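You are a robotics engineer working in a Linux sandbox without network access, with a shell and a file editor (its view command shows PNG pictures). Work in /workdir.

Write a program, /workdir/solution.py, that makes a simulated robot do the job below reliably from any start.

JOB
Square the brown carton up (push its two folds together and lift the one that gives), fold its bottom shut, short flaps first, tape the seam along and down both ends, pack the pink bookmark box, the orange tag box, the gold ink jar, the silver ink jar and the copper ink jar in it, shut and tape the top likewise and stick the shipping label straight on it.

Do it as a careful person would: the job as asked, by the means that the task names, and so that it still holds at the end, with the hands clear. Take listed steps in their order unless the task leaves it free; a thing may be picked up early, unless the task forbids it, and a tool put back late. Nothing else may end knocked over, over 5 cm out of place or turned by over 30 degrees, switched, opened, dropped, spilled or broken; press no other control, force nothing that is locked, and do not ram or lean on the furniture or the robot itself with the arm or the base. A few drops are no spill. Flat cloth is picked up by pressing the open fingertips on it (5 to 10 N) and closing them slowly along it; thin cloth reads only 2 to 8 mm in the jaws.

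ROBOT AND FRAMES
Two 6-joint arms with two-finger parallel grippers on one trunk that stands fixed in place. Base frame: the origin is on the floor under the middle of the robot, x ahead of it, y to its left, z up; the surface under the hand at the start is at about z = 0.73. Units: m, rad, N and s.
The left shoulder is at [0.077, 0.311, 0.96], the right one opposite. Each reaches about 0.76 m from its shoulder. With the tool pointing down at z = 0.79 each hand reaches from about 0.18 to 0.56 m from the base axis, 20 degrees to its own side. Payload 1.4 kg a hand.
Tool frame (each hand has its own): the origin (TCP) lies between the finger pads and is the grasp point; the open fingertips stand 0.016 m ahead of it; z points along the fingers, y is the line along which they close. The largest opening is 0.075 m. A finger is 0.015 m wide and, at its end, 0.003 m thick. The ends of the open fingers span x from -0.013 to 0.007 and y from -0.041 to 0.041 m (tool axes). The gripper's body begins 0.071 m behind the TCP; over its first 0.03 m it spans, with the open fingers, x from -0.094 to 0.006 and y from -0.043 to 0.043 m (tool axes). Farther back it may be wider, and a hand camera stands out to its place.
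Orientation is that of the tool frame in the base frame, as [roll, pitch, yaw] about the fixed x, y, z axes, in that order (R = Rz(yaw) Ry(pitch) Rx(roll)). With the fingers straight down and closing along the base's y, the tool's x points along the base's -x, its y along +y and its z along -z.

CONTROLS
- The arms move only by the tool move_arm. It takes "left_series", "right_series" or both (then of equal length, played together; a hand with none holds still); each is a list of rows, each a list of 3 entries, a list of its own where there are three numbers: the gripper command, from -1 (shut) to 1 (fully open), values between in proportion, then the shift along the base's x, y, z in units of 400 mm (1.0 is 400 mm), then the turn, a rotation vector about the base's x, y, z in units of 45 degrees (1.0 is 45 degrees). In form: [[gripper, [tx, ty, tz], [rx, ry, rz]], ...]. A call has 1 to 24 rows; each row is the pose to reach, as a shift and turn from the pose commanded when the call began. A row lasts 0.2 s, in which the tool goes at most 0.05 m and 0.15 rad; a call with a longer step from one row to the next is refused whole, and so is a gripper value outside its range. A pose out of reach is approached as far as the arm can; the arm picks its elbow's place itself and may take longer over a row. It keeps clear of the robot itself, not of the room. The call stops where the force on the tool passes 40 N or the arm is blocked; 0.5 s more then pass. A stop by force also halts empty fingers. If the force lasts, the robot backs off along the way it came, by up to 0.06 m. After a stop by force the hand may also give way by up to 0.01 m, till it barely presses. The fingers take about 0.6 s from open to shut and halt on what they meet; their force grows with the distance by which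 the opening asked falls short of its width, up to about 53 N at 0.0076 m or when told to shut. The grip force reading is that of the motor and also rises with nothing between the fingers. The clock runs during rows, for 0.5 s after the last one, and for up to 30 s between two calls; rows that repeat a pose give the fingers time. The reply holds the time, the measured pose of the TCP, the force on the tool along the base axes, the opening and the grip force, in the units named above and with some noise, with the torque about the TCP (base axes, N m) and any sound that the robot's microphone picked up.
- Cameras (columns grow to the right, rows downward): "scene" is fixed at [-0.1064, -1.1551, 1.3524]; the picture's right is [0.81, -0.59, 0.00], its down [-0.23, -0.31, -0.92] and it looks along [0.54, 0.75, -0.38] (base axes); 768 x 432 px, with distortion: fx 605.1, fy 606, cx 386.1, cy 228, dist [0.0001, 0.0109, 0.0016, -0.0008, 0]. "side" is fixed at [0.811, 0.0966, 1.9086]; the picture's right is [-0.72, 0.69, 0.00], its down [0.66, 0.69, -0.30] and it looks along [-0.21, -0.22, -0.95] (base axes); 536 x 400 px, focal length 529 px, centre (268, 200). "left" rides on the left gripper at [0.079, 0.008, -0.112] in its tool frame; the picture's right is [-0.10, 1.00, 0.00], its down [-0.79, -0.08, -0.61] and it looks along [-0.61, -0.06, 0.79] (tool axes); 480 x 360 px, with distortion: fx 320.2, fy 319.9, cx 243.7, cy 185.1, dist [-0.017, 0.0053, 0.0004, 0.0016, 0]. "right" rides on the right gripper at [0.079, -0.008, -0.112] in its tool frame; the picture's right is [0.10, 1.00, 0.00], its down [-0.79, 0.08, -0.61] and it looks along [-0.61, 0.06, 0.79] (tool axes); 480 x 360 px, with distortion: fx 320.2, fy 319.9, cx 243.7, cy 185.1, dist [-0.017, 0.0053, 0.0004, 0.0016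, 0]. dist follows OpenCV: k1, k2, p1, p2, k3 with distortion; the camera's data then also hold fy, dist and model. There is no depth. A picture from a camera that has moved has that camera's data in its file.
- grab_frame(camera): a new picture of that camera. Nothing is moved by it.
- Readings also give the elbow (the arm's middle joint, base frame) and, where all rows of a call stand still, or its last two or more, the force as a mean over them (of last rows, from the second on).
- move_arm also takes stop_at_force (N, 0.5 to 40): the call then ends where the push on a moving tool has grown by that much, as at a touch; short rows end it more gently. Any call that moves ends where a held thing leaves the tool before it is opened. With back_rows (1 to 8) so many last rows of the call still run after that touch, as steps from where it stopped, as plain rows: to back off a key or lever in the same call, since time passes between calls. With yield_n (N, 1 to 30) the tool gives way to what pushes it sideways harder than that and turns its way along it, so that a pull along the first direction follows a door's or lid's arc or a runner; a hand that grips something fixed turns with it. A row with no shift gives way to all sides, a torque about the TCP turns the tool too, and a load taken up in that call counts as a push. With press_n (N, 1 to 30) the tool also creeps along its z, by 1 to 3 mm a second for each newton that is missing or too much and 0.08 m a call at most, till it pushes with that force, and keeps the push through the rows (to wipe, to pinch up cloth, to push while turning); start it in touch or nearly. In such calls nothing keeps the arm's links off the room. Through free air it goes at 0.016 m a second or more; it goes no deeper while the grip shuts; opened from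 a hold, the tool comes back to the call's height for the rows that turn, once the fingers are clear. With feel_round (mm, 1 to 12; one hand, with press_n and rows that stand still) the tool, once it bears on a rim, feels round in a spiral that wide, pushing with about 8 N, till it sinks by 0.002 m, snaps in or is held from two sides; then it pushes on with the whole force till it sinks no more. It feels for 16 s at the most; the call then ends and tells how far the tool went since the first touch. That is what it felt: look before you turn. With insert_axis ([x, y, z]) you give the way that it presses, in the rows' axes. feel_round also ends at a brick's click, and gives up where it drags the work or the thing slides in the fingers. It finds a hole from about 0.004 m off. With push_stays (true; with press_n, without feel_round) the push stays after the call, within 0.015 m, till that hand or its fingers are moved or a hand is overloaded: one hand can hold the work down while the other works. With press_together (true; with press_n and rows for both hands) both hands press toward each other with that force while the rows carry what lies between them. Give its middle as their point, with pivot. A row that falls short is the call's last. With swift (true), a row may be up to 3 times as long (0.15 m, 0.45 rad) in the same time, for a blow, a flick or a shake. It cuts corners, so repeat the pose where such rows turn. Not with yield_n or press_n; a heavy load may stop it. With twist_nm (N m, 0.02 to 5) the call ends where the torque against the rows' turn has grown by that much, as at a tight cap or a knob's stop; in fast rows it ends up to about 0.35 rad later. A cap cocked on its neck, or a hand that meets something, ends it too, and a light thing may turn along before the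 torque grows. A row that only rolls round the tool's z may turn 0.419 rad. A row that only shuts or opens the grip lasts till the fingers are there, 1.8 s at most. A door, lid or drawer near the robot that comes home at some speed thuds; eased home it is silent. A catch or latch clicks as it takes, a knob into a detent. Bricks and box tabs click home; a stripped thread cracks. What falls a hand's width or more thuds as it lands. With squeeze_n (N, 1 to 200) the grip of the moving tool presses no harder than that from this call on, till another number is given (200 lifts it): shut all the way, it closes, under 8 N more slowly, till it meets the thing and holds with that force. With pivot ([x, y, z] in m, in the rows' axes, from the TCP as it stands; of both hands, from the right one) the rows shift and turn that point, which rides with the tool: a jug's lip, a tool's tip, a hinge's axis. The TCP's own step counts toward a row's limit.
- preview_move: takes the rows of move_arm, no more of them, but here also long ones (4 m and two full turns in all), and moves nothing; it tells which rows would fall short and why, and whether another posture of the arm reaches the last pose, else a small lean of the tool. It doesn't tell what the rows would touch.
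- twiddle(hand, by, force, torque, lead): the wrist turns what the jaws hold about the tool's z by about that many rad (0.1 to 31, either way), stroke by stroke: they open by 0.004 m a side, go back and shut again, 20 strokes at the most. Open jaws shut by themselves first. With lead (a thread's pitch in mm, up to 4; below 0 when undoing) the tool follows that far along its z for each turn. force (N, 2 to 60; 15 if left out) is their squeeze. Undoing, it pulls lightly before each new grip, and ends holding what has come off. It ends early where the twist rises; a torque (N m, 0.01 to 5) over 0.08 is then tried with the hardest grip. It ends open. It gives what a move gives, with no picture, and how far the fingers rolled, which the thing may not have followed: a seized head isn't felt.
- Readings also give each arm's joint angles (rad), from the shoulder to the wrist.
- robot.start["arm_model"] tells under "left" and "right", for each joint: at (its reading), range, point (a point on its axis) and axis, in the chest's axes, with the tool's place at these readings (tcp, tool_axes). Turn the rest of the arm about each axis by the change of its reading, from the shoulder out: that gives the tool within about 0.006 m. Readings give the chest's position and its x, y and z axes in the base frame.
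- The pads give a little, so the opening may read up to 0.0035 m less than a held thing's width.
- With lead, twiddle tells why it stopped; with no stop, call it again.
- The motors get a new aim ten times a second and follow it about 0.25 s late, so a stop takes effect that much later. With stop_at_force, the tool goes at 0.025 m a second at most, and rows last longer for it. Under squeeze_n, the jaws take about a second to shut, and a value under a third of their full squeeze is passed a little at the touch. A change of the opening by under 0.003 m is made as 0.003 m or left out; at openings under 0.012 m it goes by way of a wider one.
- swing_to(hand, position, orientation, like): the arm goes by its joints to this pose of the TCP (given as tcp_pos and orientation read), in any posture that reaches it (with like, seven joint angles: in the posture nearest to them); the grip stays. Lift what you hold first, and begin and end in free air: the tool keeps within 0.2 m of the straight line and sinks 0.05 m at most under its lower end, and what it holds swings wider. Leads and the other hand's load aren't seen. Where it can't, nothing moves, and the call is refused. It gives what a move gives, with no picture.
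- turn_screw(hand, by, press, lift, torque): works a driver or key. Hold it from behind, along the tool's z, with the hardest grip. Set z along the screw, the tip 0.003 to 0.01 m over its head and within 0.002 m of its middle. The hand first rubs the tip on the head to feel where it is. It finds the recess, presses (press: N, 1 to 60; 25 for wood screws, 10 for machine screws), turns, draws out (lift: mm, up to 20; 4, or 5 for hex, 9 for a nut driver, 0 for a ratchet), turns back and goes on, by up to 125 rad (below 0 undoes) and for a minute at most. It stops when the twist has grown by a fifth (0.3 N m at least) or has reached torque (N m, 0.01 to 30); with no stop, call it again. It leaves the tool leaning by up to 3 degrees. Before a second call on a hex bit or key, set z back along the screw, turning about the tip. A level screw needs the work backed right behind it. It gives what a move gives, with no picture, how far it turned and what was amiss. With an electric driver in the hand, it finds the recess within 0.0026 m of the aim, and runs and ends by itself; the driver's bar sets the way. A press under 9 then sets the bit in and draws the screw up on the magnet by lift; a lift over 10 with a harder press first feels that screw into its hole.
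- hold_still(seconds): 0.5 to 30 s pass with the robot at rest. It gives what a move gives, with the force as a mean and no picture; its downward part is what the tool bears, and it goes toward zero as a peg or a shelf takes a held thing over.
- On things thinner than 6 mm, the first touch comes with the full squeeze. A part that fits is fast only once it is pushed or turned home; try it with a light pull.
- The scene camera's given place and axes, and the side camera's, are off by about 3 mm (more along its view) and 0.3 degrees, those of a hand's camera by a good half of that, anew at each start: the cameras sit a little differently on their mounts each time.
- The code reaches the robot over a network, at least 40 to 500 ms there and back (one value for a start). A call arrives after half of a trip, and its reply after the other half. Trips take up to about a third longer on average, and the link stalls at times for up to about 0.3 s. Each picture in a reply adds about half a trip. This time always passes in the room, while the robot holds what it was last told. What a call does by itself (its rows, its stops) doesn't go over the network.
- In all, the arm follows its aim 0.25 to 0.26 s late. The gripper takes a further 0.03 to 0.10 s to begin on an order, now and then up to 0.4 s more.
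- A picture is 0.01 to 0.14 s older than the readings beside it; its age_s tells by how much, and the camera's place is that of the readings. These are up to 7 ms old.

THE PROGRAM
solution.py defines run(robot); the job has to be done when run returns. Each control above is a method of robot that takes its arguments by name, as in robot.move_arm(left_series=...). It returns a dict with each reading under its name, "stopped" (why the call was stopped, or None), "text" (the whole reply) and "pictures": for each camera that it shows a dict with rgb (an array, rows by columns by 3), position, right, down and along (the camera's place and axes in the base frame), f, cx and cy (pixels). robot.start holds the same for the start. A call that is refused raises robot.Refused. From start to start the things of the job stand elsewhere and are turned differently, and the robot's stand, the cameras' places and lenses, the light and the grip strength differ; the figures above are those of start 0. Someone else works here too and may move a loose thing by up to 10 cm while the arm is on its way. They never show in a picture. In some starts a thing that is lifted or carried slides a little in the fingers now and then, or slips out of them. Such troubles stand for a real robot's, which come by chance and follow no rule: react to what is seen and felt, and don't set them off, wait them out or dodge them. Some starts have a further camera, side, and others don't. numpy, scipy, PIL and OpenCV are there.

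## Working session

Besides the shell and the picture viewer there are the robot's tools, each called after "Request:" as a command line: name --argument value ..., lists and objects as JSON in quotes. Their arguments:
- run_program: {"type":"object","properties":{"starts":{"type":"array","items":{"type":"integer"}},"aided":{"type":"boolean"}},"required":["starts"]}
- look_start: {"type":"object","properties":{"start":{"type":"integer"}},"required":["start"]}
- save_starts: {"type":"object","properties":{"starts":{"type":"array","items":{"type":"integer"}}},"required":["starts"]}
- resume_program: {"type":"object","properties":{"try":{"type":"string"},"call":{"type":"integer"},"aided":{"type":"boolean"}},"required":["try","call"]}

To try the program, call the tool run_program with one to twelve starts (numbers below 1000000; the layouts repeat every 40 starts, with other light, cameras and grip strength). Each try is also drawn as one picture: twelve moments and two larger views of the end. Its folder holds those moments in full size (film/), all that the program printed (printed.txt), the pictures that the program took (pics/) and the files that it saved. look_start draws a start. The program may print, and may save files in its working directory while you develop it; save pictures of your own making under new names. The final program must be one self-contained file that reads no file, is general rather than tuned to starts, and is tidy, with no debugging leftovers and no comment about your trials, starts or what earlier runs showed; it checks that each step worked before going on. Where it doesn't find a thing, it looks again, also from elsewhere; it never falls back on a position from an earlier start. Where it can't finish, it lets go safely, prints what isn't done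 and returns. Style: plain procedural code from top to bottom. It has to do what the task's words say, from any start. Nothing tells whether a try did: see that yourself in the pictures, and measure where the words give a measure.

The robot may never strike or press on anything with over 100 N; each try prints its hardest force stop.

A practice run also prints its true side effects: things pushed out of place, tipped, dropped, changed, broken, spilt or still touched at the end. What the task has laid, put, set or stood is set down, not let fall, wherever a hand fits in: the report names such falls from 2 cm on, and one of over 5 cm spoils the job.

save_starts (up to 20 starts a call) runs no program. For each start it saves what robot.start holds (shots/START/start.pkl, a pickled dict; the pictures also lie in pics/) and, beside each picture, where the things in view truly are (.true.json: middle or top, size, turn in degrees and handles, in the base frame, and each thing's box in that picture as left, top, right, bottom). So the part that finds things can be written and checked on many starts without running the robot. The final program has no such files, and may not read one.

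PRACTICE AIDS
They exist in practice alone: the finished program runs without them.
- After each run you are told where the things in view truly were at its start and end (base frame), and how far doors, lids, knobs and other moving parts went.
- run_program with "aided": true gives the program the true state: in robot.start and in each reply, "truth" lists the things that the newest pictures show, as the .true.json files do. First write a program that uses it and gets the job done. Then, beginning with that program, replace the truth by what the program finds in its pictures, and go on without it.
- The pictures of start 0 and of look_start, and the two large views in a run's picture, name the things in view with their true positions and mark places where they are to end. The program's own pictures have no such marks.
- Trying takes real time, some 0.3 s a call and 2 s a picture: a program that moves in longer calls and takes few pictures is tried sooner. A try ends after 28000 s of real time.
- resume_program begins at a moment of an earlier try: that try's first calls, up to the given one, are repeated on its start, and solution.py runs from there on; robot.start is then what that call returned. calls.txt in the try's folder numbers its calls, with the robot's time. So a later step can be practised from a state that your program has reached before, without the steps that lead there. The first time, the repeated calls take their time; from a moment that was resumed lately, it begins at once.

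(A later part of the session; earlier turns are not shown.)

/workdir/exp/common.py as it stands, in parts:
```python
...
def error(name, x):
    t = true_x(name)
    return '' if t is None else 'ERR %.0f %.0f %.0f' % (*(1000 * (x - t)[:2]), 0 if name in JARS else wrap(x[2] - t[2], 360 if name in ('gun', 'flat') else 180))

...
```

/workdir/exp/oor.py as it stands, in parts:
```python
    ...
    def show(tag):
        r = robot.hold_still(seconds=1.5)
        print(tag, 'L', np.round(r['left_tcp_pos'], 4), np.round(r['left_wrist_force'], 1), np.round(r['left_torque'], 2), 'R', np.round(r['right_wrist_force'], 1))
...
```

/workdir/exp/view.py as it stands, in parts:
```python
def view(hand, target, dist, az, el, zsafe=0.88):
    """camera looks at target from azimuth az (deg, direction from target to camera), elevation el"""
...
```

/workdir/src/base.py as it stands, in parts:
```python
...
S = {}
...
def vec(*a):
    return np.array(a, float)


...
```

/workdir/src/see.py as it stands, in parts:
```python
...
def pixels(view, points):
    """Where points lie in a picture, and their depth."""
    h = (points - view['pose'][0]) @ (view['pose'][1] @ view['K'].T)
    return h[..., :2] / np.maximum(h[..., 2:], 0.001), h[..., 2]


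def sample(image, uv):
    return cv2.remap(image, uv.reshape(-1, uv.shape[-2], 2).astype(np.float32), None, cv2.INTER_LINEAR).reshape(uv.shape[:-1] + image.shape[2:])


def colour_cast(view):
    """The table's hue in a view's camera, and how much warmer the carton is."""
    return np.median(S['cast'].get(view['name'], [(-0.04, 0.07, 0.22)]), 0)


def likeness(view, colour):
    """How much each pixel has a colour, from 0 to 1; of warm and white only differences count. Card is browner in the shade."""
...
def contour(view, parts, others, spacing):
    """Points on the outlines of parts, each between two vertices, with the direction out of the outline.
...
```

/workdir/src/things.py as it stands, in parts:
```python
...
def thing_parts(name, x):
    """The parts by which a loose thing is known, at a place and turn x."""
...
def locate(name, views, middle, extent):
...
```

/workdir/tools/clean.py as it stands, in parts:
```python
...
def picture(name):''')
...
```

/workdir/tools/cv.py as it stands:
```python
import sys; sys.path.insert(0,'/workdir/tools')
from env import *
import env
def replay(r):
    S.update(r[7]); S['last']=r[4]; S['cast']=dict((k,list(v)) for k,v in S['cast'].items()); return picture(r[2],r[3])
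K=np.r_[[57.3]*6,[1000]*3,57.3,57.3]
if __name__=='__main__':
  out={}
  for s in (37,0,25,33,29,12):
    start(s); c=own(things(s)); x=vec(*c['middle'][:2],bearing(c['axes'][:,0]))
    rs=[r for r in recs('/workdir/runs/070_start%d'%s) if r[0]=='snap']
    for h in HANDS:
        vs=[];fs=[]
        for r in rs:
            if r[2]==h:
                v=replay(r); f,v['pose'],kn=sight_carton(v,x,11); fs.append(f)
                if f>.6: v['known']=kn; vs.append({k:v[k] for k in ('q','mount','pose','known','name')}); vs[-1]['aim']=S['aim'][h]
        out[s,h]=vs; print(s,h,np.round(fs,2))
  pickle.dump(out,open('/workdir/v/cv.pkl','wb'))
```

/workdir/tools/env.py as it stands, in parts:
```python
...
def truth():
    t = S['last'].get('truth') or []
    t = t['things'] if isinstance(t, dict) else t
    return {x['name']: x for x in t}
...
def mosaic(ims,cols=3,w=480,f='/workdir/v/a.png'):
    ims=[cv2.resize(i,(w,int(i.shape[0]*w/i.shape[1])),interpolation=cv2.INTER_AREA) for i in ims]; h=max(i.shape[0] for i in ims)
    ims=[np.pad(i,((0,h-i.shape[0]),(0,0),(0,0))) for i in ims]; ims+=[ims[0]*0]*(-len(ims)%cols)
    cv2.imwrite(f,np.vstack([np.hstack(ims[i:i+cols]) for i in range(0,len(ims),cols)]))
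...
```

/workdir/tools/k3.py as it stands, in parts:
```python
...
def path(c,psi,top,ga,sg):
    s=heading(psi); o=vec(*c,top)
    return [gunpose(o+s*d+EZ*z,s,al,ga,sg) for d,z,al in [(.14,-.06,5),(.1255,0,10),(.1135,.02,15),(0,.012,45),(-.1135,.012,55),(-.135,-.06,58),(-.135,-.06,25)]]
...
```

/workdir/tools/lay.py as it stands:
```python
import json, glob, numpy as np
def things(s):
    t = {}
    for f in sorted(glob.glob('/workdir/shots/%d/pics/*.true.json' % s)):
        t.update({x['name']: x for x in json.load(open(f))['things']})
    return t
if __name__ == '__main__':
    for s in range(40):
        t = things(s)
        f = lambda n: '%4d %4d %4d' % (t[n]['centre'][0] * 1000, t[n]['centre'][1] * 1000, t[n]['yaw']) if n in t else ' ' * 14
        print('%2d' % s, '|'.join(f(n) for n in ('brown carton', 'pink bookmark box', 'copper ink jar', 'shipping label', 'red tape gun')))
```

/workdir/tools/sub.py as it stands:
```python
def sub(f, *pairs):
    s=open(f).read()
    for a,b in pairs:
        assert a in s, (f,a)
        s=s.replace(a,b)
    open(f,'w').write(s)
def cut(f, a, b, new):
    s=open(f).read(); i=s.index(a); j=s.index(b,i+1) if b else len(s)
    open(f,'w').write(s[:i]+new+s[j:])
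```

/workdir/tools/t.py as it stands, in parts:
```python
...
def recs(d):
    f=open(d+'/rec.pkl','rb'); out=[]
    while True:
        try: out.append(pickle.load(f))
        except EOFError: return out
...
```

```bash
cd /workdir && cat src/see.py | sed -n 1,140p; cat tools/sn.py; cd tools; python3 - <<'E'
from env import *
print([(r[1],r[2]) for r in recs('/workdir/runs/127_start426') if r[0]=='snap'][:32])
E
```

```text
# ---------------------------------------------------------------- pictures

# A colour's direction from the table's hue (red over green, green over blue), its tolerance, and the strengths between which it sets in.
HUES = {'tan': (52, 38, 0.25, 0.65), 'card': (60, 50, 0.1, 0.45), 'pink': (-38, 18, 0.05, 0.18), 'orange': (50, 16, 0.17, 0.35),
        'green': (165, 28, 0.08, 0.2), 'red': (-5, 22, 0.1, 0.3), 'tape': (60, 14, 0.2, 0.4)}
CUBE = np.array([[x, y, z] for x in (-1, 1) for y in (-1, 1) for z in (-1, 1)], float)
DRUM = np.array([heading(a) + z * EZ for a in range(0, 360, 15) for z in (-1, 1)])
PLINTH = np.array([[x, y, z] for x in (-0.08, 0.16) for y in np.linspace(-0.45, 0.45, 19) for z in (0.7, 0.862)])


def ramp(v, low, high):
    return np.clip((v - low) / (high - low), 0, 1)


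def nudged(at, by):
    return at[0] + by[:3], from_rotvec(by[3:6]) @ at[1]


def picture(name, shot=None):
    """A camera's view: where it stood, its lens, brightness and hues without the lens's distortion, and what the robot hides."""
    shot = shot or grab(name)
    K = np.array([[shot['f'], 0, shot['cx'] - 0.5], [0, shot.get('fy', shot['f']), shot['cy'] - 0.5], [0, 0, 1]])
    rgba = cv2.undistort(np.dstack([shot['rgb'], np.ones(shot['rgb'].shape[:2])]).astype(np.float32), K, np.array(shot.get('dist', np.zeros(5)), float))
    sharp, soft = [cv2.GaussianBlur(rgba[..., :3], (0, 0), blur) + 10 for blur in (0.6, 1.0)]
    view = dict(name=name, K=K, look=np.dstack([sharp.mean(2), 3 * (soft[..., 0] - soft[..., 1]), 2 * (soft[..., 1] - soft[..., 2])]),
                hues=np.log(soft[..., :2] / soft[..., 1:]), glare=ramp(soft[..., 0], 240, 258), free=(rgba[..., 3] > 0.99).astype(np.uint8), arms=np.zeros((0, 4)), likeness={})
    view['pose'] = vec(*shot['position']), Rotation.from_matrix(np.array([shot[k] for k in ('right', 'down', 'along')]).T).as_matrix()
    if name in HANDS:
        p, R = read_pose(name)
        view.update(q=read_joints(name), mount=(R.T @ (view['pose'][0] - p), R.T @ view['pose'][1]))
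        view['pose'] = within(pose(name), view['mount'])
        fingers = hand_shape(name, width(name))[:64, :3]
        for side in (0, 1):
            ends = np.vstack([fingers[side::2], fingers[side::2] * vec(1, 0, 1) + (side - 0.5) * width(name) * EY])
            cv2.fillConvexPoly(view['free'], cv2.convexHull(pixels(dict(view, pose=view['mount']), ends)[0].astype(np.int32)), 0)
        view['free'][int(K[1, 2] + 0.32 * K[1, 1]):] = 0
    else:
        view['pose'] = nudged(view['pose'], S['nudge'].get(name, np.zeros(6)))
        uv, depth = pixels(view, PLINTH)
        cv2.fillConvexPoly(view['free'], cv2.convexHull(uv[depth > 0.1].astype(np.int32)), 0)
    view['free'] = cv2.erode(view['free'], np.ones((11, 11), np.uint8), borderValue=0)
    for hand in HANDS:
        middles, radii, _ = arm_balls(hand, read_joints(hand), hand_shape(hand, width(hand)))
        upper = np.vstack([np.linspace(middles[-1], shoulder(hand), 5)[1:], shoulder(hand) - 0.06 * EZ])
        balls = np.vstack([np.c_[middles, np.maximum(radii, 0.012) + 0.004], np.c_[upper, np.full(5, 0.05)]])
        view['arms'] = np.vstack([view['arms'], balls[-15 - len(S['held'][hand]):-15] if hand == name else balls])
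    return view


def pixels(view, points):
    """Where points lie in a picture, and their depth."""
    h = (points - view['pose'][0]) @ (view['pose'][1] @ view['K'].T)
    return h[..., :2] / np.maximum(h[..., 2:], 0.001), h[..., 2]


def sample(image, uv):
    return cv2.remap(image, uv.reshape(-1, uv.shape[-2], 2).astype(np.float32), None, cv2.INTER_LINEAR).reshape(uv.shape[:-1] + image.shape[2:])


def colour_cast(view):
    """The table's hue in a view's camera, and how much warmer the carton is."""
    return np.median(S['cast'].get(view['name'], [(-0.04, 0.07, 0.22)]), 0)


def likeness(view, colour):
    """How much each pixel has a colour, from 0 to 1; of warm and white only differences count. Card is browner in the shade."""
    if colour not in view['likeness']:
        *cast, tan = colour_cast(view)
        (a, b), light = np.moveaxis(view['hues'] - cast, 2, 0), view['look'][..., 0]
        if colour == 'warm':
            like = np.minimum(a + b, 0.5) / 0.12
        elif colour == 'white':
            like = np.log(light) / 0.4 - np.maximum(np.hypot(a, b) - 0.15, 0) / 0.1
        elif colour == 'grey':
            like = ramp(0.5 * a + b, 0.08, -0.08) * ramp(np.abs(a - 0.4 * b), 0.16, 0.09)
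        else:
            direction, tolerance, weak, strong = HUES[colour]
            full = np.interp(light, (50, 130), (0.47, tan)) if colour == 'tan' else tan
            strength = (a + b) / full if colour in ('tan', 'card') else np.hypot(a, b)
            like = ramp(strength, weak, strong) * ramp(np.abs(wrap(np.degrees(np.arctan2(b, a)) - direction)), 1.8 * tolerance, tolerance) * ramp(light, 18, 30)
        view['likeness'][colour] = like.astype(np.float32)
    return view['likeness'][colour]


def crossings(origin, points, boxes):
    """For rays from an origin through points, the share of the way at which each enters each box, or infinity."""
    middle, axes, half = [np.array(part) for part in zip(*boxes)]
    start, way = np.einsum('bi,bij->bj', origin - middle, axes), np.einsum('ni,bij->nbj', points - origin, axes) + 1e-12
    near, far = ((-np.sign(way) * half - start) / way).max(-1), ((np.sign(way) * half - start) / way).min(-1)
    return np.where((near < far) & (near > 0), near, np.inf)


def in_sight(view, points, boxes):
    origin, (uv, depth) = view['pose'][0], pixels(view, points)
    rays, balls = points - origin, view['arms'][:, :3] - origin
    length = np.linalg.norm(rays, axis=1)
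    along = np.clip(rays @ balls.T / length[:, None], 0, length[:, None])
    hidden = ((balls ** 2).sum(1) - 2 * along * (rays @ balls.T) / length[:, None] + along ** 2 < view['arms'][:, 3] ** 2).any(1)
    if len(boxes):
        hidden |= crossings(origin, points, boxes).min(1) < 1
    return (depth > 0.03) & (sample(view['free'], uv[None])[0] > 0) & ~hidden


def balance(view, parts):
    """Notes the hue that the table has round the flat carton in this camera, and how much warmer the carton is."""
    line = contour(view, parts, [], 0.005)
    if len(line['points']) > 30:
        table, card = [np.median(sample(view['hues'], pixels(view, line['points'][None] + side * line['out'])[0])[0], 0) for side in (0.025, -0.015)]
        S['cast'].setdefault(view['name'], []).append(np.r_[table, np.clip((card - table).sum(), 0.12, 0.3)])


# ---------------------------------------------------------------- fitting shapes to pictures

def vertices(parts):
    """A part is a box, its colour, and CUBE or DRUM for its form."""
    return [middle + (form * half) @ axes.T for (middle, axes, half), _, form in parts]


def contour(view, parts, others, spacing):
    """Points on the outlines of parts, each between two vertices, with the direction out of the outline.
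    Where others is a list of boxes, only the points that the view shows."""
    origin, rows, first, every = view['pose'][0], [np.zeros((0, 4))], 0, vertices(parts)
    for i, ends in enumerate(every):
        uv, depth = pixels(view, ends)
        if depth.min() > 0.02:
            a = cv2.convexHull(uv.astype(np.float32), returnPoints=False)[:, 0]
            b = np.roll(a, -1)
            lengths = np.linalg.norm(ends[b] - ends[a], axis=1)
            gone = np.arange(spacing / 2, lengths.sum(), spacing)
            j = np.searchsorted(lengths.cumsum(), gone)
            rows.append(np.c_[first + a[j], first + b[j], 1 - (lengths.cumsum()[j] - gone) / lengths[j], np.full(len(j), i)])
        first += len(ends)
    rows, every = np.vstack(rows), np.vstack(every)
    (a, b, part), share = rows[:, [0, 1, 3]].T.astype(int), rows[:, 2:3]
    points = every[a] + (every[b] - every[a]) * share
    out = np.cross(every[b] - every[a], points - origin)
    out /= np.linalg.norm(out, axis=1, keepdims=True) + 1e-12
    line = dict(a=a, b=b, share=share, points=points, out=out, colour=np.array([p[1] for p in parts])[part])
"""sn.py RUN name [n...] : raw snaps of a camera"""
import os
from cv import *
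run,name=sys.argv[1:3]; ns=[int(a) for a in sys.argv[3:]]
ims=[]
for r in recs('/workdir/runs/'+run):
    if r[0]=='snap' and r[2] in name.split(',') and (not ns or r[1] in ns):
        im=r[3]['rgb'][...,::-1].copy(); cv2.putText(im,'%d %s'%(r[1],r[2]),(5,25),0,.8,(0,255,255),2); ims.append(im)
mosaic(ims,int(os.environ.get('C',3)),int(os.environ.get('W',420)))
[(3, 'scene'), (4, 'side'), (7, 'right'), (9, 'right'), (11, 'right'), (13, 'right'), (16, 'right'), (18, 'right'), (20, 'right'), (22, 'right'), (25, 'right'), (27, 'left'), (29, 'left'), (31, 'left'), (33, 'left'), (35, 'left'), (37, 'left'), (39, 'left'), (41, 'left'), (43, 'left'), (46, 'left'), (47, 'scene'), (48, 'side'), (51, 'left'), (53, 'left'), (55, 'right'), (57, 'left'), (60, 'right'), (62, 'left'), (65, 'left'), (68, 'left'), (71, 'right')]
```

```bash
cd /workdir/tools && C=3 W=440 python3 sn.py 127_start426 left,side 43 46 48 51 53 57; sed -n 140,300p ../src/see.py
```

```text
    line = dict(a=a, b=b, share=share, points=points, out=out, colour=np.array([p[1] for p in parts])[part])
    if not len(points):
        return dict(line, backed=np.zeros(0, bool))
    hits = crossings(origin, points + 0.003 * out, [p[0] for p in parts])
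    hits[np.arange(len(part)), part] = np.inf
    hits[(np.array([p[1] for p in parts]) != line['colour'][:, None]) & (hits > 0.98)] = np.inf
    behind = (hits.min(1) - 1) * np.linalg.norm(points - origin, axis=1)
    keep = (behind > 0.012) & (others is None or in_sight(view, points, others))
    return {key: value[keep] for key, value in dict(line, backed=np.isfinite(behind)).items()}


def colours(view, line, uv):
    """How much pixels have the colour of the outline's point that they belong to; the points run along the first axis."""
    found = np.zeros(uv.shape[:-1], np.float32)
    for colour in set(line['colour']):
        found[line['colour'] == colour] = sample(likeness(view, colour), uv[line['colour'] == colour])
    return found


def edges(view, line, reach):
    """The likeliest edge within a reach of each point of an outline: how far out it lies, how sure it is, and a pixel's size there."""
    pixel = pixels(view, line['points'])[1] / view['K'][0, 0]
    count = int(max(reach / np.median(pixel), 1.5) * 2)
    offsets = np.arange(-count - 6, count + 7) / 2
    uv = pixels(view, line['points'][:, None] + (pixel[:, None] * offsets)[..., None] * line['out'][:, None])[0]
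    look, own, free = sample(view['look'], uv), np.clip(colours(view, line, uv), 0, 1), sample(view['free'], uv)
    drop, lit = look[:, 4:-8] - look[:, 8:-4], np.isin(line['colour'], ('card', 'white'))[:, None]
    change = np.where(lit, np.maximum(drop @ vec(1, 0.4, 0.6), 0), np.linalg.norm(drop, axis=-1))
    maybe = np.maximum(own, sample(view['glare'], uv))
    inner, outer = np.maximum(maybe[:, :-12], maybe[:, 2:-10]), np.minimum(own[:, 12:], own[:, 10:-2])
    inner = np.maximum(inner, 0.8 * ramp(look[:, :-12, 0] / (look[:, 12:, 0] + 1), 1.1, 1.3) * np.isin(line['colour'], ('card', 'tan'))[:, None])
    sure = change / (change + 0.1 * np.maximum(look[:, :-12, 0], look[:, 12:, 0]) + 3) * (0.15 + 0.85 * inner) * (1 - np.where(line['backed'][:, None], 0.4, 0.75 * outer * ~lit)) * free[:, 6:-6]
    sure[:, 1:-1] *= (change[:, 1:-1] >= change[:, 2:]) & (change[:, 1:-1] >= change[:, :-2])
    j = 1 + (sure * np.exp(-0.5 * (offsets[6:-6] * 2 / count) ** 2))[:, 1:-1].argmax(1)
    i = np.arange(len(j))
    before, peak, after = change[i, j - 1], change[i, j], change[i, j + 1]
    fine = np.clip((after - before) / (4 * peak - 2 * before - 2 * after + 1e-9), -0.5, 0.5)
    return (offsets[j + 6] + fine / 2) * pixel, sure[i, j], pixel


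def cover(view, parts, move, margin):
    """How well an outline parts its colour from the rest, for each of many ways in which move shifts its points."""
    line = contour(view, parts, None, 1.5 * margin)
    line = {key: value[~line['backed']] for key, value in line.items()}
    if not len(line['points']):
        return 0
    inner, outer = [pixels(view, move(line['points'] + side * margin * line['out']).swapaxes(0, 1))[0] for side in (-1, 1)]
    return ((np.clip(colours(view, line, inner) - colours(view, line, outer), -0.5, 1) - 0.2) * sample(view['free'], inner) * sample(view['free'], outer)).sum(0)


def search(make, views, others, middle, extent, step, yaws, count=1):
    """Of the free places within an extent of a middle and these turns, those few at which make(x, y, yaw) covers its colours best."""
    shifts = np.array([[x, y, 0] for x in np.arange(-extent[0], extent[0], step) for y in np.arange(-extent[1], extent[1], step)])
    scores, peaks = np.zeros((len(yaws), len(shifts))), []
    for view in views:
        for i, yaw in enumerate(yaws):
            scores[i] += cover(view, make(vec(*middle[:2], yaw)), lambda points: points + shifts[:, None], step)
    scores[:, gaps(make(vec(*middle[:2], 0))[0][0][0] + shifts, others) < 0.01] = -np.inf
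    for _ in range(count):
        i, j = np.unravel_index(scores.argmax(), scores.shape)
        peaks.append(vec(*(middle[:2] + shifts[j, :2]), yaws[i]))
        scores[np.ix_(np.abs(wrap(np.asarray(yaws) - yaws[i])) < 25, np.linalg.norm(shifts - shifts[j], axis=1) < 3 * step)] = -np.inf
    return peaks


def refine(make, x, spread, views, others, slops, reaches, spacing=0.007, blur=0.001):
    """Fits the numbers x of the shape make(x) to the edges in views, each of which may be off by its slop in place and turn.
    Edges may seem to lie out by blur pixels. Gives x, the share of the outline that was found,
    and for all numbers (x, then six a view, then its blur) their changes and what is known of them."""
    n, prior = len(x), np.concatenate([spread] + [np.repeat(slop, 3) for slop in slops] + [np.full(len(views), blur)])
    change = np.zeros(len(prior))
    for reach in reaches:
        parts = make(x + change[:n])
        slopes = np.stack([np.vstack(vertices(make(x + change[:n] + 0.01 * d))) - np.vstack(vertices(parts)) for d in np.diag(spread)] or [np.vstack(vertices(parts))], -1)[..., :n] / 0.01
        rows, found = [np.zeros((0, len(prior) + 3))], []
        for i, view in enumerate(views):
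            view = dict(view, pose=nudged(view['pose'], change[n + 6 * i:n + 6 * i + 6]))
            line = contour(view, parts, others, spacing)
            if len(line['points']) > 3:
                miss, sure, pixel = edges(view, line, reach)
                J = np.zeros((len(miss), len(prior)))
                J[:, :n] = np.einsum('ni,nij->nj', line['out'], slopes[line['a']] + (slopes[line['b']] - slopes[line['a']]) * line['share'][..., None])
                J[:, n + 6 * i:n + 6 * i + 6] = -np.c_[line['out'], np.cross(line['points'] - view['pose'][0], line['out'])] * np.repeat(slops[i], 3)
                J[:, i - len(views)], miss = blur * pixel, miss - change[i - len(views)] * pixel
                rows.append(np.c_[J, miss, sure ** 2, np.hypot(pixel, 0.0007)])
                found += list(((sure > 0.25) & (np.abs(miss) < 2 * pixel + 0.001))[~line['backed']])
        rows, step = np.vstack(rows), np.zeros(len(prior))
        J, (miss, sure, size) = rows[:, :-3], rows[:, -3:].T
        for tolerance in (1, 0.5, 0.3, 0.25):
            weight = sure / size ** 2 / (1 + ((miss - J @ step) / np.maximum(tolerance * reach, size)) ** 2) ** 2
            information = J.T * weight @ J + np.eye(len(prior))
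            step = np.linalg.solve(information, J.T @ (weight * miss) - change / prior)
        change += step * prior
    return x + change[:n], np.sum(found) / (len(found) + 8), change, information / np.outer(prior, prior)


def lids(view):
    """The places where a view shows a circle like a jar's lid, each with the share of it that shows and with the metal that it seems to be."""
    if 'lids' not in view:
        grid = np.stack(np.broadcast_arrays(*np.ix_(np.arange(0.16, 0.84, 0.0015), np.arange(-0.8, 0.45, 0.0015)), TABLE + 0.0425), -1)
        uv, view['lids'] = pixels(view, grid)[0], []
        look, hues = sample(view['look'], uv), cv2.blur(sample(view['hues'], uv), (13, 13)) - colour_cast(view)[:2]
        # Squared as complex numbers, the slopes of an edge are the same whichever of its sides is the brighter.
        slope = np.square(np.gradient(look, axis=0) + 1j * np.gradient(look, axis=1)).sum(-1)
        slope *= cv2.erode(sample(view['free'], uv), np.ones((3, 3))) / (np.abs(slope) + (0.02 * look[..., 0] + 0.7) ** 2)
        at = 0.0015 * (np.arange(-15, 16)[:, None] + 1j * np.arange(-15, 16))
        ring = np.exp(-((np.abs(at) - 0.0187) / 0.0015) ** 2)
        ring = ring / ring.sum() * np.exp(2j * np.angle(at))
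        share = cv2.filter2D(slope.real, -1, ring.real) + cv2.filter2D(slope.imag, -1, ring.imag)
        for i, j in np.argwhere((share > 0.4) & (share == cv2.dilate(share, np.ones((21, 21))))):
            a, b = hues[i, j]
            view['lids'].append((grid[i, j], share[i, j], 'silver' if a + b < 0.12 else 'gold' if b > 1.9 * a and np.hypot(a, b) > 0.42 else 'copper'))
    return view['lids']


def ranged(view, at):
    """The place of a lid that is seen from close by and at a slant, where its size tells its distance better than its height does."""
    sight = at - view['pose'][0]
    if np.linalg.norm(sight) > 0.22:
        return at
    rays, radii = np.array([heading(a) for a in range(0, 360, 6)]), np.arange(0.0155, 0.0222, 0.0001)
    slope = np.linalg.norm(np.gradient(sample(view['look'], pixels(view, at + radii[:, None, None] * rays)[0]), axis=0), axis=-1)
    rim, weight = radii[cv2.GaussianBlur(slope, (1, 9), 0).argmax(0)], 1 - 0.8 * (rays @ heading(bearing(sight))) ** 2
    x, y, radius = least_squares(lambda x: weight * (rays[:, :2] @ x[:2] + x[2] - rim), vec(0, 0, 0.0183), loss='cauchy', f_scale=0.0003).x
    return at + vec(x, y, 0) + sight * np.clip(0.0183 / radius - 1, -0.1, 0.1) * (1 - unit(sight)[2] ** 2)
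```

View /workdir/v/a.png

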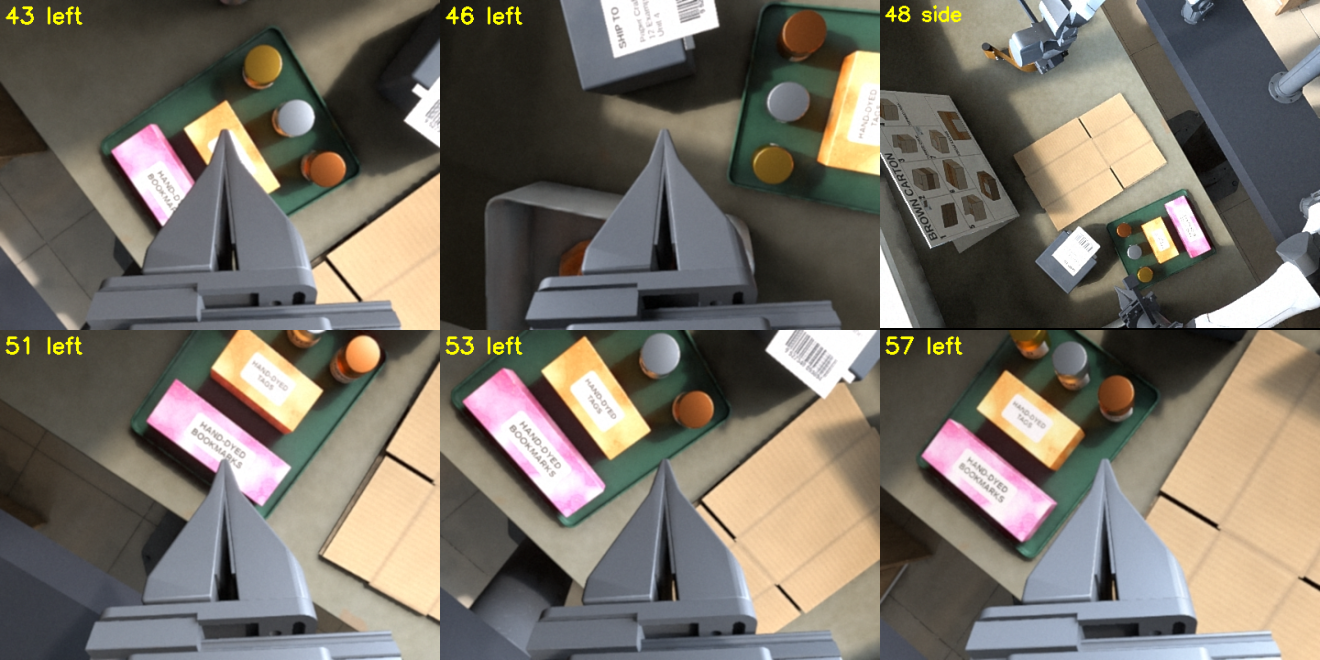

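```bash
cd /workdir/tools && cat env.py cv.py | head -80; cat > /tmp/o.py <<'E'
import sys; sys.path.insert(0,'/workdir/tools')
from cv import *
run='127_start426'
ims=[]
for r in recs('/workdir/runs/'+run):
    if r[0]=='snap' and r[1] in (43,48,51,53,57,47):
        S.update(r[7]); S['last']=r[4]
        v=picture(r[2],r[3])
        x=vec(0.425,0.203,88)
        P=thing_parts('orange',x)
        line=contour(v,P,None,0.01)
        uv=pixels(v,line['points'][None]-0.008*line['out'])[0]
        h=sample(v['hues'],uv)[0]-colour_cast(v)[:2]
        print(r[1],r[2],colour_cast(v).round(2),'dir',np.percentile(np.degrees(np.arctan2(h[:,1],h[:,0])),[10,50,90]).round(),'str',np.percentile(np.hypot(*h.T),[10,50,90]).round(2),'glare',sample(v['glare'],uv).mean().round(2),'like',sample(likeness(v,'orange'),uv).mean().round(2))
        ims.append(cv2.cvtColor((likeness(v,'orange')*255).astype(np.uint8),cv2.COLOR_GRAY2BGR))
mosaic(ims,3,400)
E
python3 /tmp/o.py
```

```text
exec(open('/workdir/tools/t.py').read())
for f in ('carton', 'see', 'things', 'survey', 'square', 'turn', 'flaps', 'gun', 'pack', 'label'):
    try: exec(open('/workdir/src/%s.py' % f).read())
    except FileNotFoundError: pass
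exec(open('/workdir/exp/common.py').read())
log = print
S['fault']={h:np.zeros(11) for h in HANDS}; S['grip']={h:-1 for h in HANDS}; S['held']={h:np.zeros((0,4)) for h in HANDS}; S['things']={}
def scene(dx, dy):
    S['things'] = {}; things37()
    for k in S['things']: S['things'][k] = [(m + vec(dx, dy if k != 'board' else dy, 0), a, h) for m, a, h in S['things'][k]]
def truth():
    t = S['last'].get('truth') or []
    t = t['things'] if isinstance(t, dict) else t
    return {x['name']: x for x in t}
from lay import things
import time
def start(s):
    st=pickle.load(open('/workdir/shots/%d/start.pkl'%s,'rb'))
    class R: pass
    R.start=st; S.clear(); begin(R); return st
def draw(view, parts, others=(), reach=0.004, rgb=None, scale=1):
    L=view['look']; g=L[...,0]+(L[...,2]/2-L[...,1]/3)/3; im=np.dstack([g-L[...,2]/2,g,g+L[...,1]/3])-10
    im=(255*(np.clip(im,0,255)/255)**.8).astype(np.uint8); im[view['free']==0]//=2
    im=cv2.resize(im,None,fx=scale,fy=scale,interpolation=cv2.INTER_CUBIC)
    if len(parts):
        line=contour(view,parts,others,0.007)
        if len(line['points'])>3:
            miss,sure,pixel=edges(view,line,reach)
            for uv,s,m,p,b in zip(pixels(view,line['points'])[0],sure,miss,pixel,line['backed']):
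                cv2.circle(im,tuple(((uv+.5)*scale*16-8).astype(int).tolist()),20,((0,255,0) if not b else (255,255,0)) if s>.25 and abs(m)<2*p+.001 else ((0,0,255) if not b else (255,0,255)),-1,16,4)
    return im
def mosaic(ims,cols=3,w=480,f='/workdir/v/a.png'):
    ims=[cv2.resize(i,(w,int(i.shape[0]*w/i.shape[1])),interpolation=cv2.INTER_AREA) for i in ims]; h=max(i.shape[0] for i in ims)
    ims=[np.pad(i,((0,h-i.shape[0]),(0,0),(0,0))) for i in ims]; ims+=[ims[0]*0]*(-len(ims)%cols)
    cv2.imwrite(f,np.vstack([np.hstack(ims[i:i+cols]) for i in range(0,len(ims),cols)]))
def quiet(*a): pass
def own(t):
    global log
    S.pop('own',None); keep=S.get('last'); S['last']={'truth':list(t.values())}; l=log; log=quiet; c=truth_carton(t); log=l; S['last']=keep; return c
import sys; sys.path.insert(0,'/workdir/tools')
from env import *
import env
def replay(r):
    S.update(r[7]); S['last']=r[4]; S['cast']=dict((k,list(v)) for k,v in S['cast'].items()); return picture(r[2],r[3])
K=np.r_[[57.3]*6,[1000]*3,57.3,57.3]
if __name__=='__main__':
  out={}
  for s in (37,0,25,33,29,12):
    start(s); c=own(things(s)); x=vec(*c['middle'][:2],bearing(c['axes'][:,0]))
    rs=[r for r in recs('/workdir/runs/070_start%d'%s) if r[0]=='snap']
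    for h in HANDS:
        vs=[];fs=[]
        for r in rs:
            if r[2]==h:
                v=replay(r); f,v['pose'],kn=sight_carton(v,x,11); fs.append(f)
                if f>.6: v['known']=kn; vs.append({k:v[k] for k in ('q','mount','pose','known','name')}); vs[-1]['aim']=S['aim'][h]
        out[s,h]=vs; print(s,h,np.round(fs,2))
  pickle.dump(out,open('/workdir/v/cv.pkl','wb'))
43 left [0.04 0.12 0.19] dir [-106.   74.  108.] str [0.13 0.18 0.39] glare 0.66 like 0.16
47 scene [0.1  0.18 0.12] dir [ 48.  94. 120.] str [0.17 0.3  0.69] glare 0.63 like 0.31
48 side [0.02 0.12 0.2 ] dir [73. 86. 99.] str [0.13 0.26 0.41] glare 0.93 like 0.14
51 left [0.04 0.12 0.19] dir [ 31.  60. 105.] str [0.12 0.26 0.46] glare 0.61 like 0.4
53 left [0.04 0.12 0.19] dir [63. 77. 96.] str [0.21 0.31 0.5 ] glare 0.95 like 0.41
57 left [0.04 0.12 0.19] dir [55. 64. 82.] str [0.17 0.36 0.63] glare 0.72 like 0.66
```

View /workdir/v/a.png

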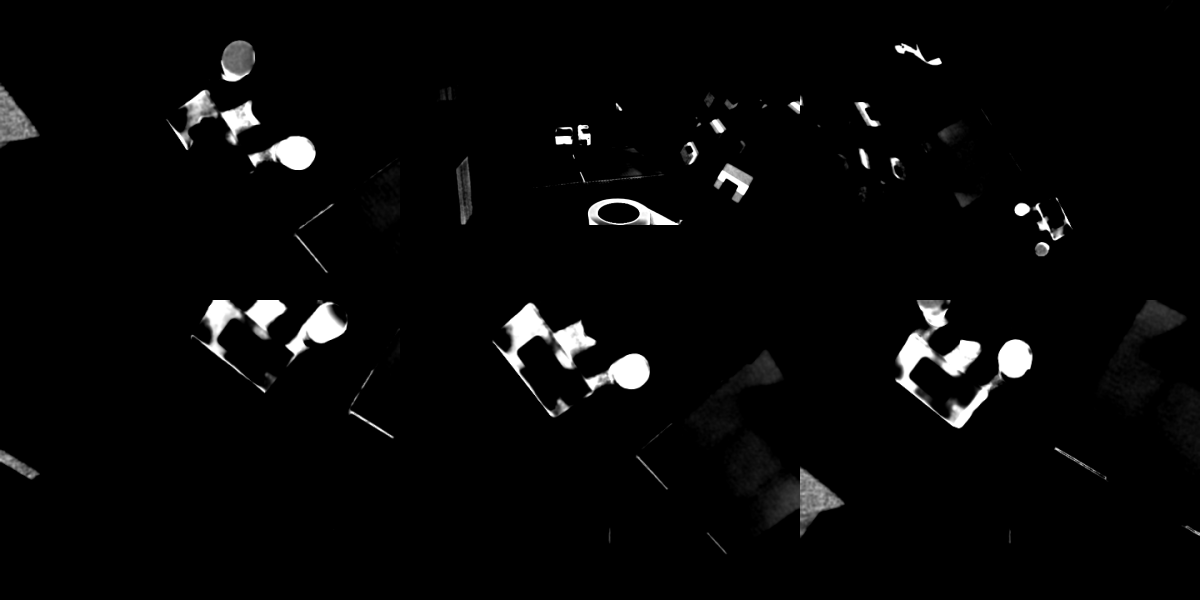

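```bash
cd /workdir && cat > /tmp/o2.py <<'E'
import sys,glob; sys.path.insert(0,'/workdir/tools')
from cv import *
import cv as M
g=likeness.__globals__; g['log']=quiet
for d in sorted(glob.glob('/workdir/runs/127_start*'))+sorted(glob.glob('/workdir/runs/124_start*'))[:6]:
    snaps=[]
    for r in recs(d):
        if r[0]=='snap':
            snaps.append(r)
            if sum(s[2]=='scene' for s in snaps)==2 and (r[2]=='side' or not any(s[2]=='side' for s in snaps)): break
    k=[i for i,s in enumerate(snaps) if s[2]=='scene'][1]
    use=[[s for s in snaps[:k] if s[2]=='right'][-1]]+snaps[k-2:]
    T={}
    for s in snaps:
        S['last']=s[4]; T.update(truth())
    views=[replay(s) for s in use]
    S['things']={}; S['seen']=T; S['fresh']=T
    out=[]
    for name in ('pink','orange'):
        x,s=locate(name,views,vec(0.5,-0.18),(0.32,0.62))
        out.append('%s %.2f %s'%(name,s,error(name,x)))
    print(d[-12:],out,flush=True)
E
(time OMP_NUM_THREADS=1 python3 /tmp/o2.py > /tmp/o2_before.txt) 2>&1 | grep real &
sleep 4
python3 - <<'E'
exec(open('tools/sub.py').read())
sub('src/see.py',
("""            full = np.interp(light""","""            if colour in ('pink', 'orange'):
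                a = a + view['glare'] * np.maximum(b / np.tan(np.radians(direction)) - a, 0)
            full = np.interp(light"""),
("of warm and white only differences count. Card is browner in the shade.","of warm and white only differences count.\n    Card is browner in the shade, and in a glare the boxes are redder than the picture can show."))
E
OMP_NUM_THREADS=1 python3 /tmp/o2.py > /tmp/o2_after.txt; wait; paste -d'\n' /tmp/o2_before.txt /tmp/o2_after.txt
```

```text
real	3m21.582s
127_start414 ['pink 1.96 ERR -3 -1 0', 'orange 2.07 ERR -3 0 0']
127_start414 ['pink 1.96 ERR -3 -0 0', 'orange 2.07 ERR -3 0 0']
127_start415 ['pink 1.93 ERR -2 -1 -0', 'orange 1.78 ERR -2 -1 -0']
127_start415 ['pink 1.93 ERR -2 -1 -0', 'orange 1.78 ERR -2 -1 -0']
127_start416 ['pink 2.01 ERR -1 -2 0', 'orange 1.69 ERR -1 -2 0']
127_start416 ['pink 2.01 ERR -1 -2 0', 'orange 1.69 ERR -1 -2 0']
127_start417 ['pink 1.74 ERR -8 -5 -0', 'orange 2.02 ERR -7 -3 -0']
127_start417 ['pink 1.74 ERR -8 -5 -0', 'orange 2.02 ERR -7 -3 -0']
127_start418 ['pink 1.88 ERR 2 4 -0', 'orange 1.77 ERR 6 3 -0']
127_start418 ['pink 1.88 ERR 2 4 -0', 'orange 1.77 ERR 6 3 -0']
127_start419 ['pink 1.86 ERR -5 2 -0', 'orange 1.74 ERR -2 2 -0']
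127_start419 ['pink 1.84 ERR -5 2 -0', 'orange 1.74 ERR -2 2 -0']
127_start421 ['pink 2.01 ERR -3 3 -0', 'orange 1.98 ERR -3 3 -0']
127_start421 ['pink 2.01 ERR -3 3 -0', 'orange 1.98 ERR -3 3 -0']
127_start422 ['pink 1.88 ERR 4 -1 0', 'orange 2.07 ERR 5 -3 0']
127_start422 ['pink 1.88 ERR 4 -1 0', 'orange 2.07 ERR 5 -3 0']
127_start423 ['pink 1.96 ERR -0 3 -1', 'orange 1.94 ERR -1 3 -1']
127_start423 ['pink 1.96 ERR -0 3 -1', 'orange 1.94 ERR -1 3 -1']
127_start426 ['pink 0.86 ERR 11 0 9', 'orange 0.54 ERR 35 -72 79']
127_start426 ['pink 1.64 ERR 0 -2 0', 'orange 1.83 ERR -1 -1 0']
127_start429 ['pink 2.03 ERR -4 -3 0', 'orange 1.85 ERR -1 -1 1']
127_start429 ['pink 2.03 ERR -4 -3 0', 'orange 1.85 ERR -1 -1 1']
127_start430 ['pink 2.07 ERR -4 -1 0', 'orange 2.03 ERR -4 -2 -0']
127_start430 ['pink 2.07 ERR -4 -1 0', 'orange 2.03 ERR -4 -2 -0']
124_start393 ['pink 2.09 ERR -3 1 0', 'orange 2.05 ERR -3 1 0']
124_start393 ['pink 2.09 ERR -3 1 0', 'orange 2.05 ERR -3 1 0']
124_start394 ['pink 1.73 ERR -2 2 0', 'orange 1.73 ERR -2 1 0']
124_start394 ['pink 1.79 ERR -2 2 0', 'orange 1.73 ERR -2 1 0']
124_start400 ['pink 2.01 ERR 2 2 -0', 'orange 2.07 ERR 3 1 -0']
124_start400 ['pink 2.01 ERR 2 2 -0', 'orange 2.07 ERR 3 1 -0']
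124_start404 ['pink 1.94 ERR -3 -3 -0', 'orange 2.04 ERR -2 -4 -0']
124_start404 ['pink 1.94 ERR -3 -3 -0', 'orange 2.04 ERR -2 -4 -0']
124_start405 ['pink 1.75 ERR -6 -0 -0', 'orange 1.69 ERR -2 -1 -0']
124_start405 ['pink 1.75 ERR -6 -0 -0', 'orange 1.69 ERR -2 -1 -0']
124_start406 ['pink 1.80 ERR -2 -0 0', 'orange 1.98 ERR -1 -0 0']
124_start406 ['pink 1.80 ERR -2 -0 0', 'orange 1.98 ERR -1 -0 0']
```

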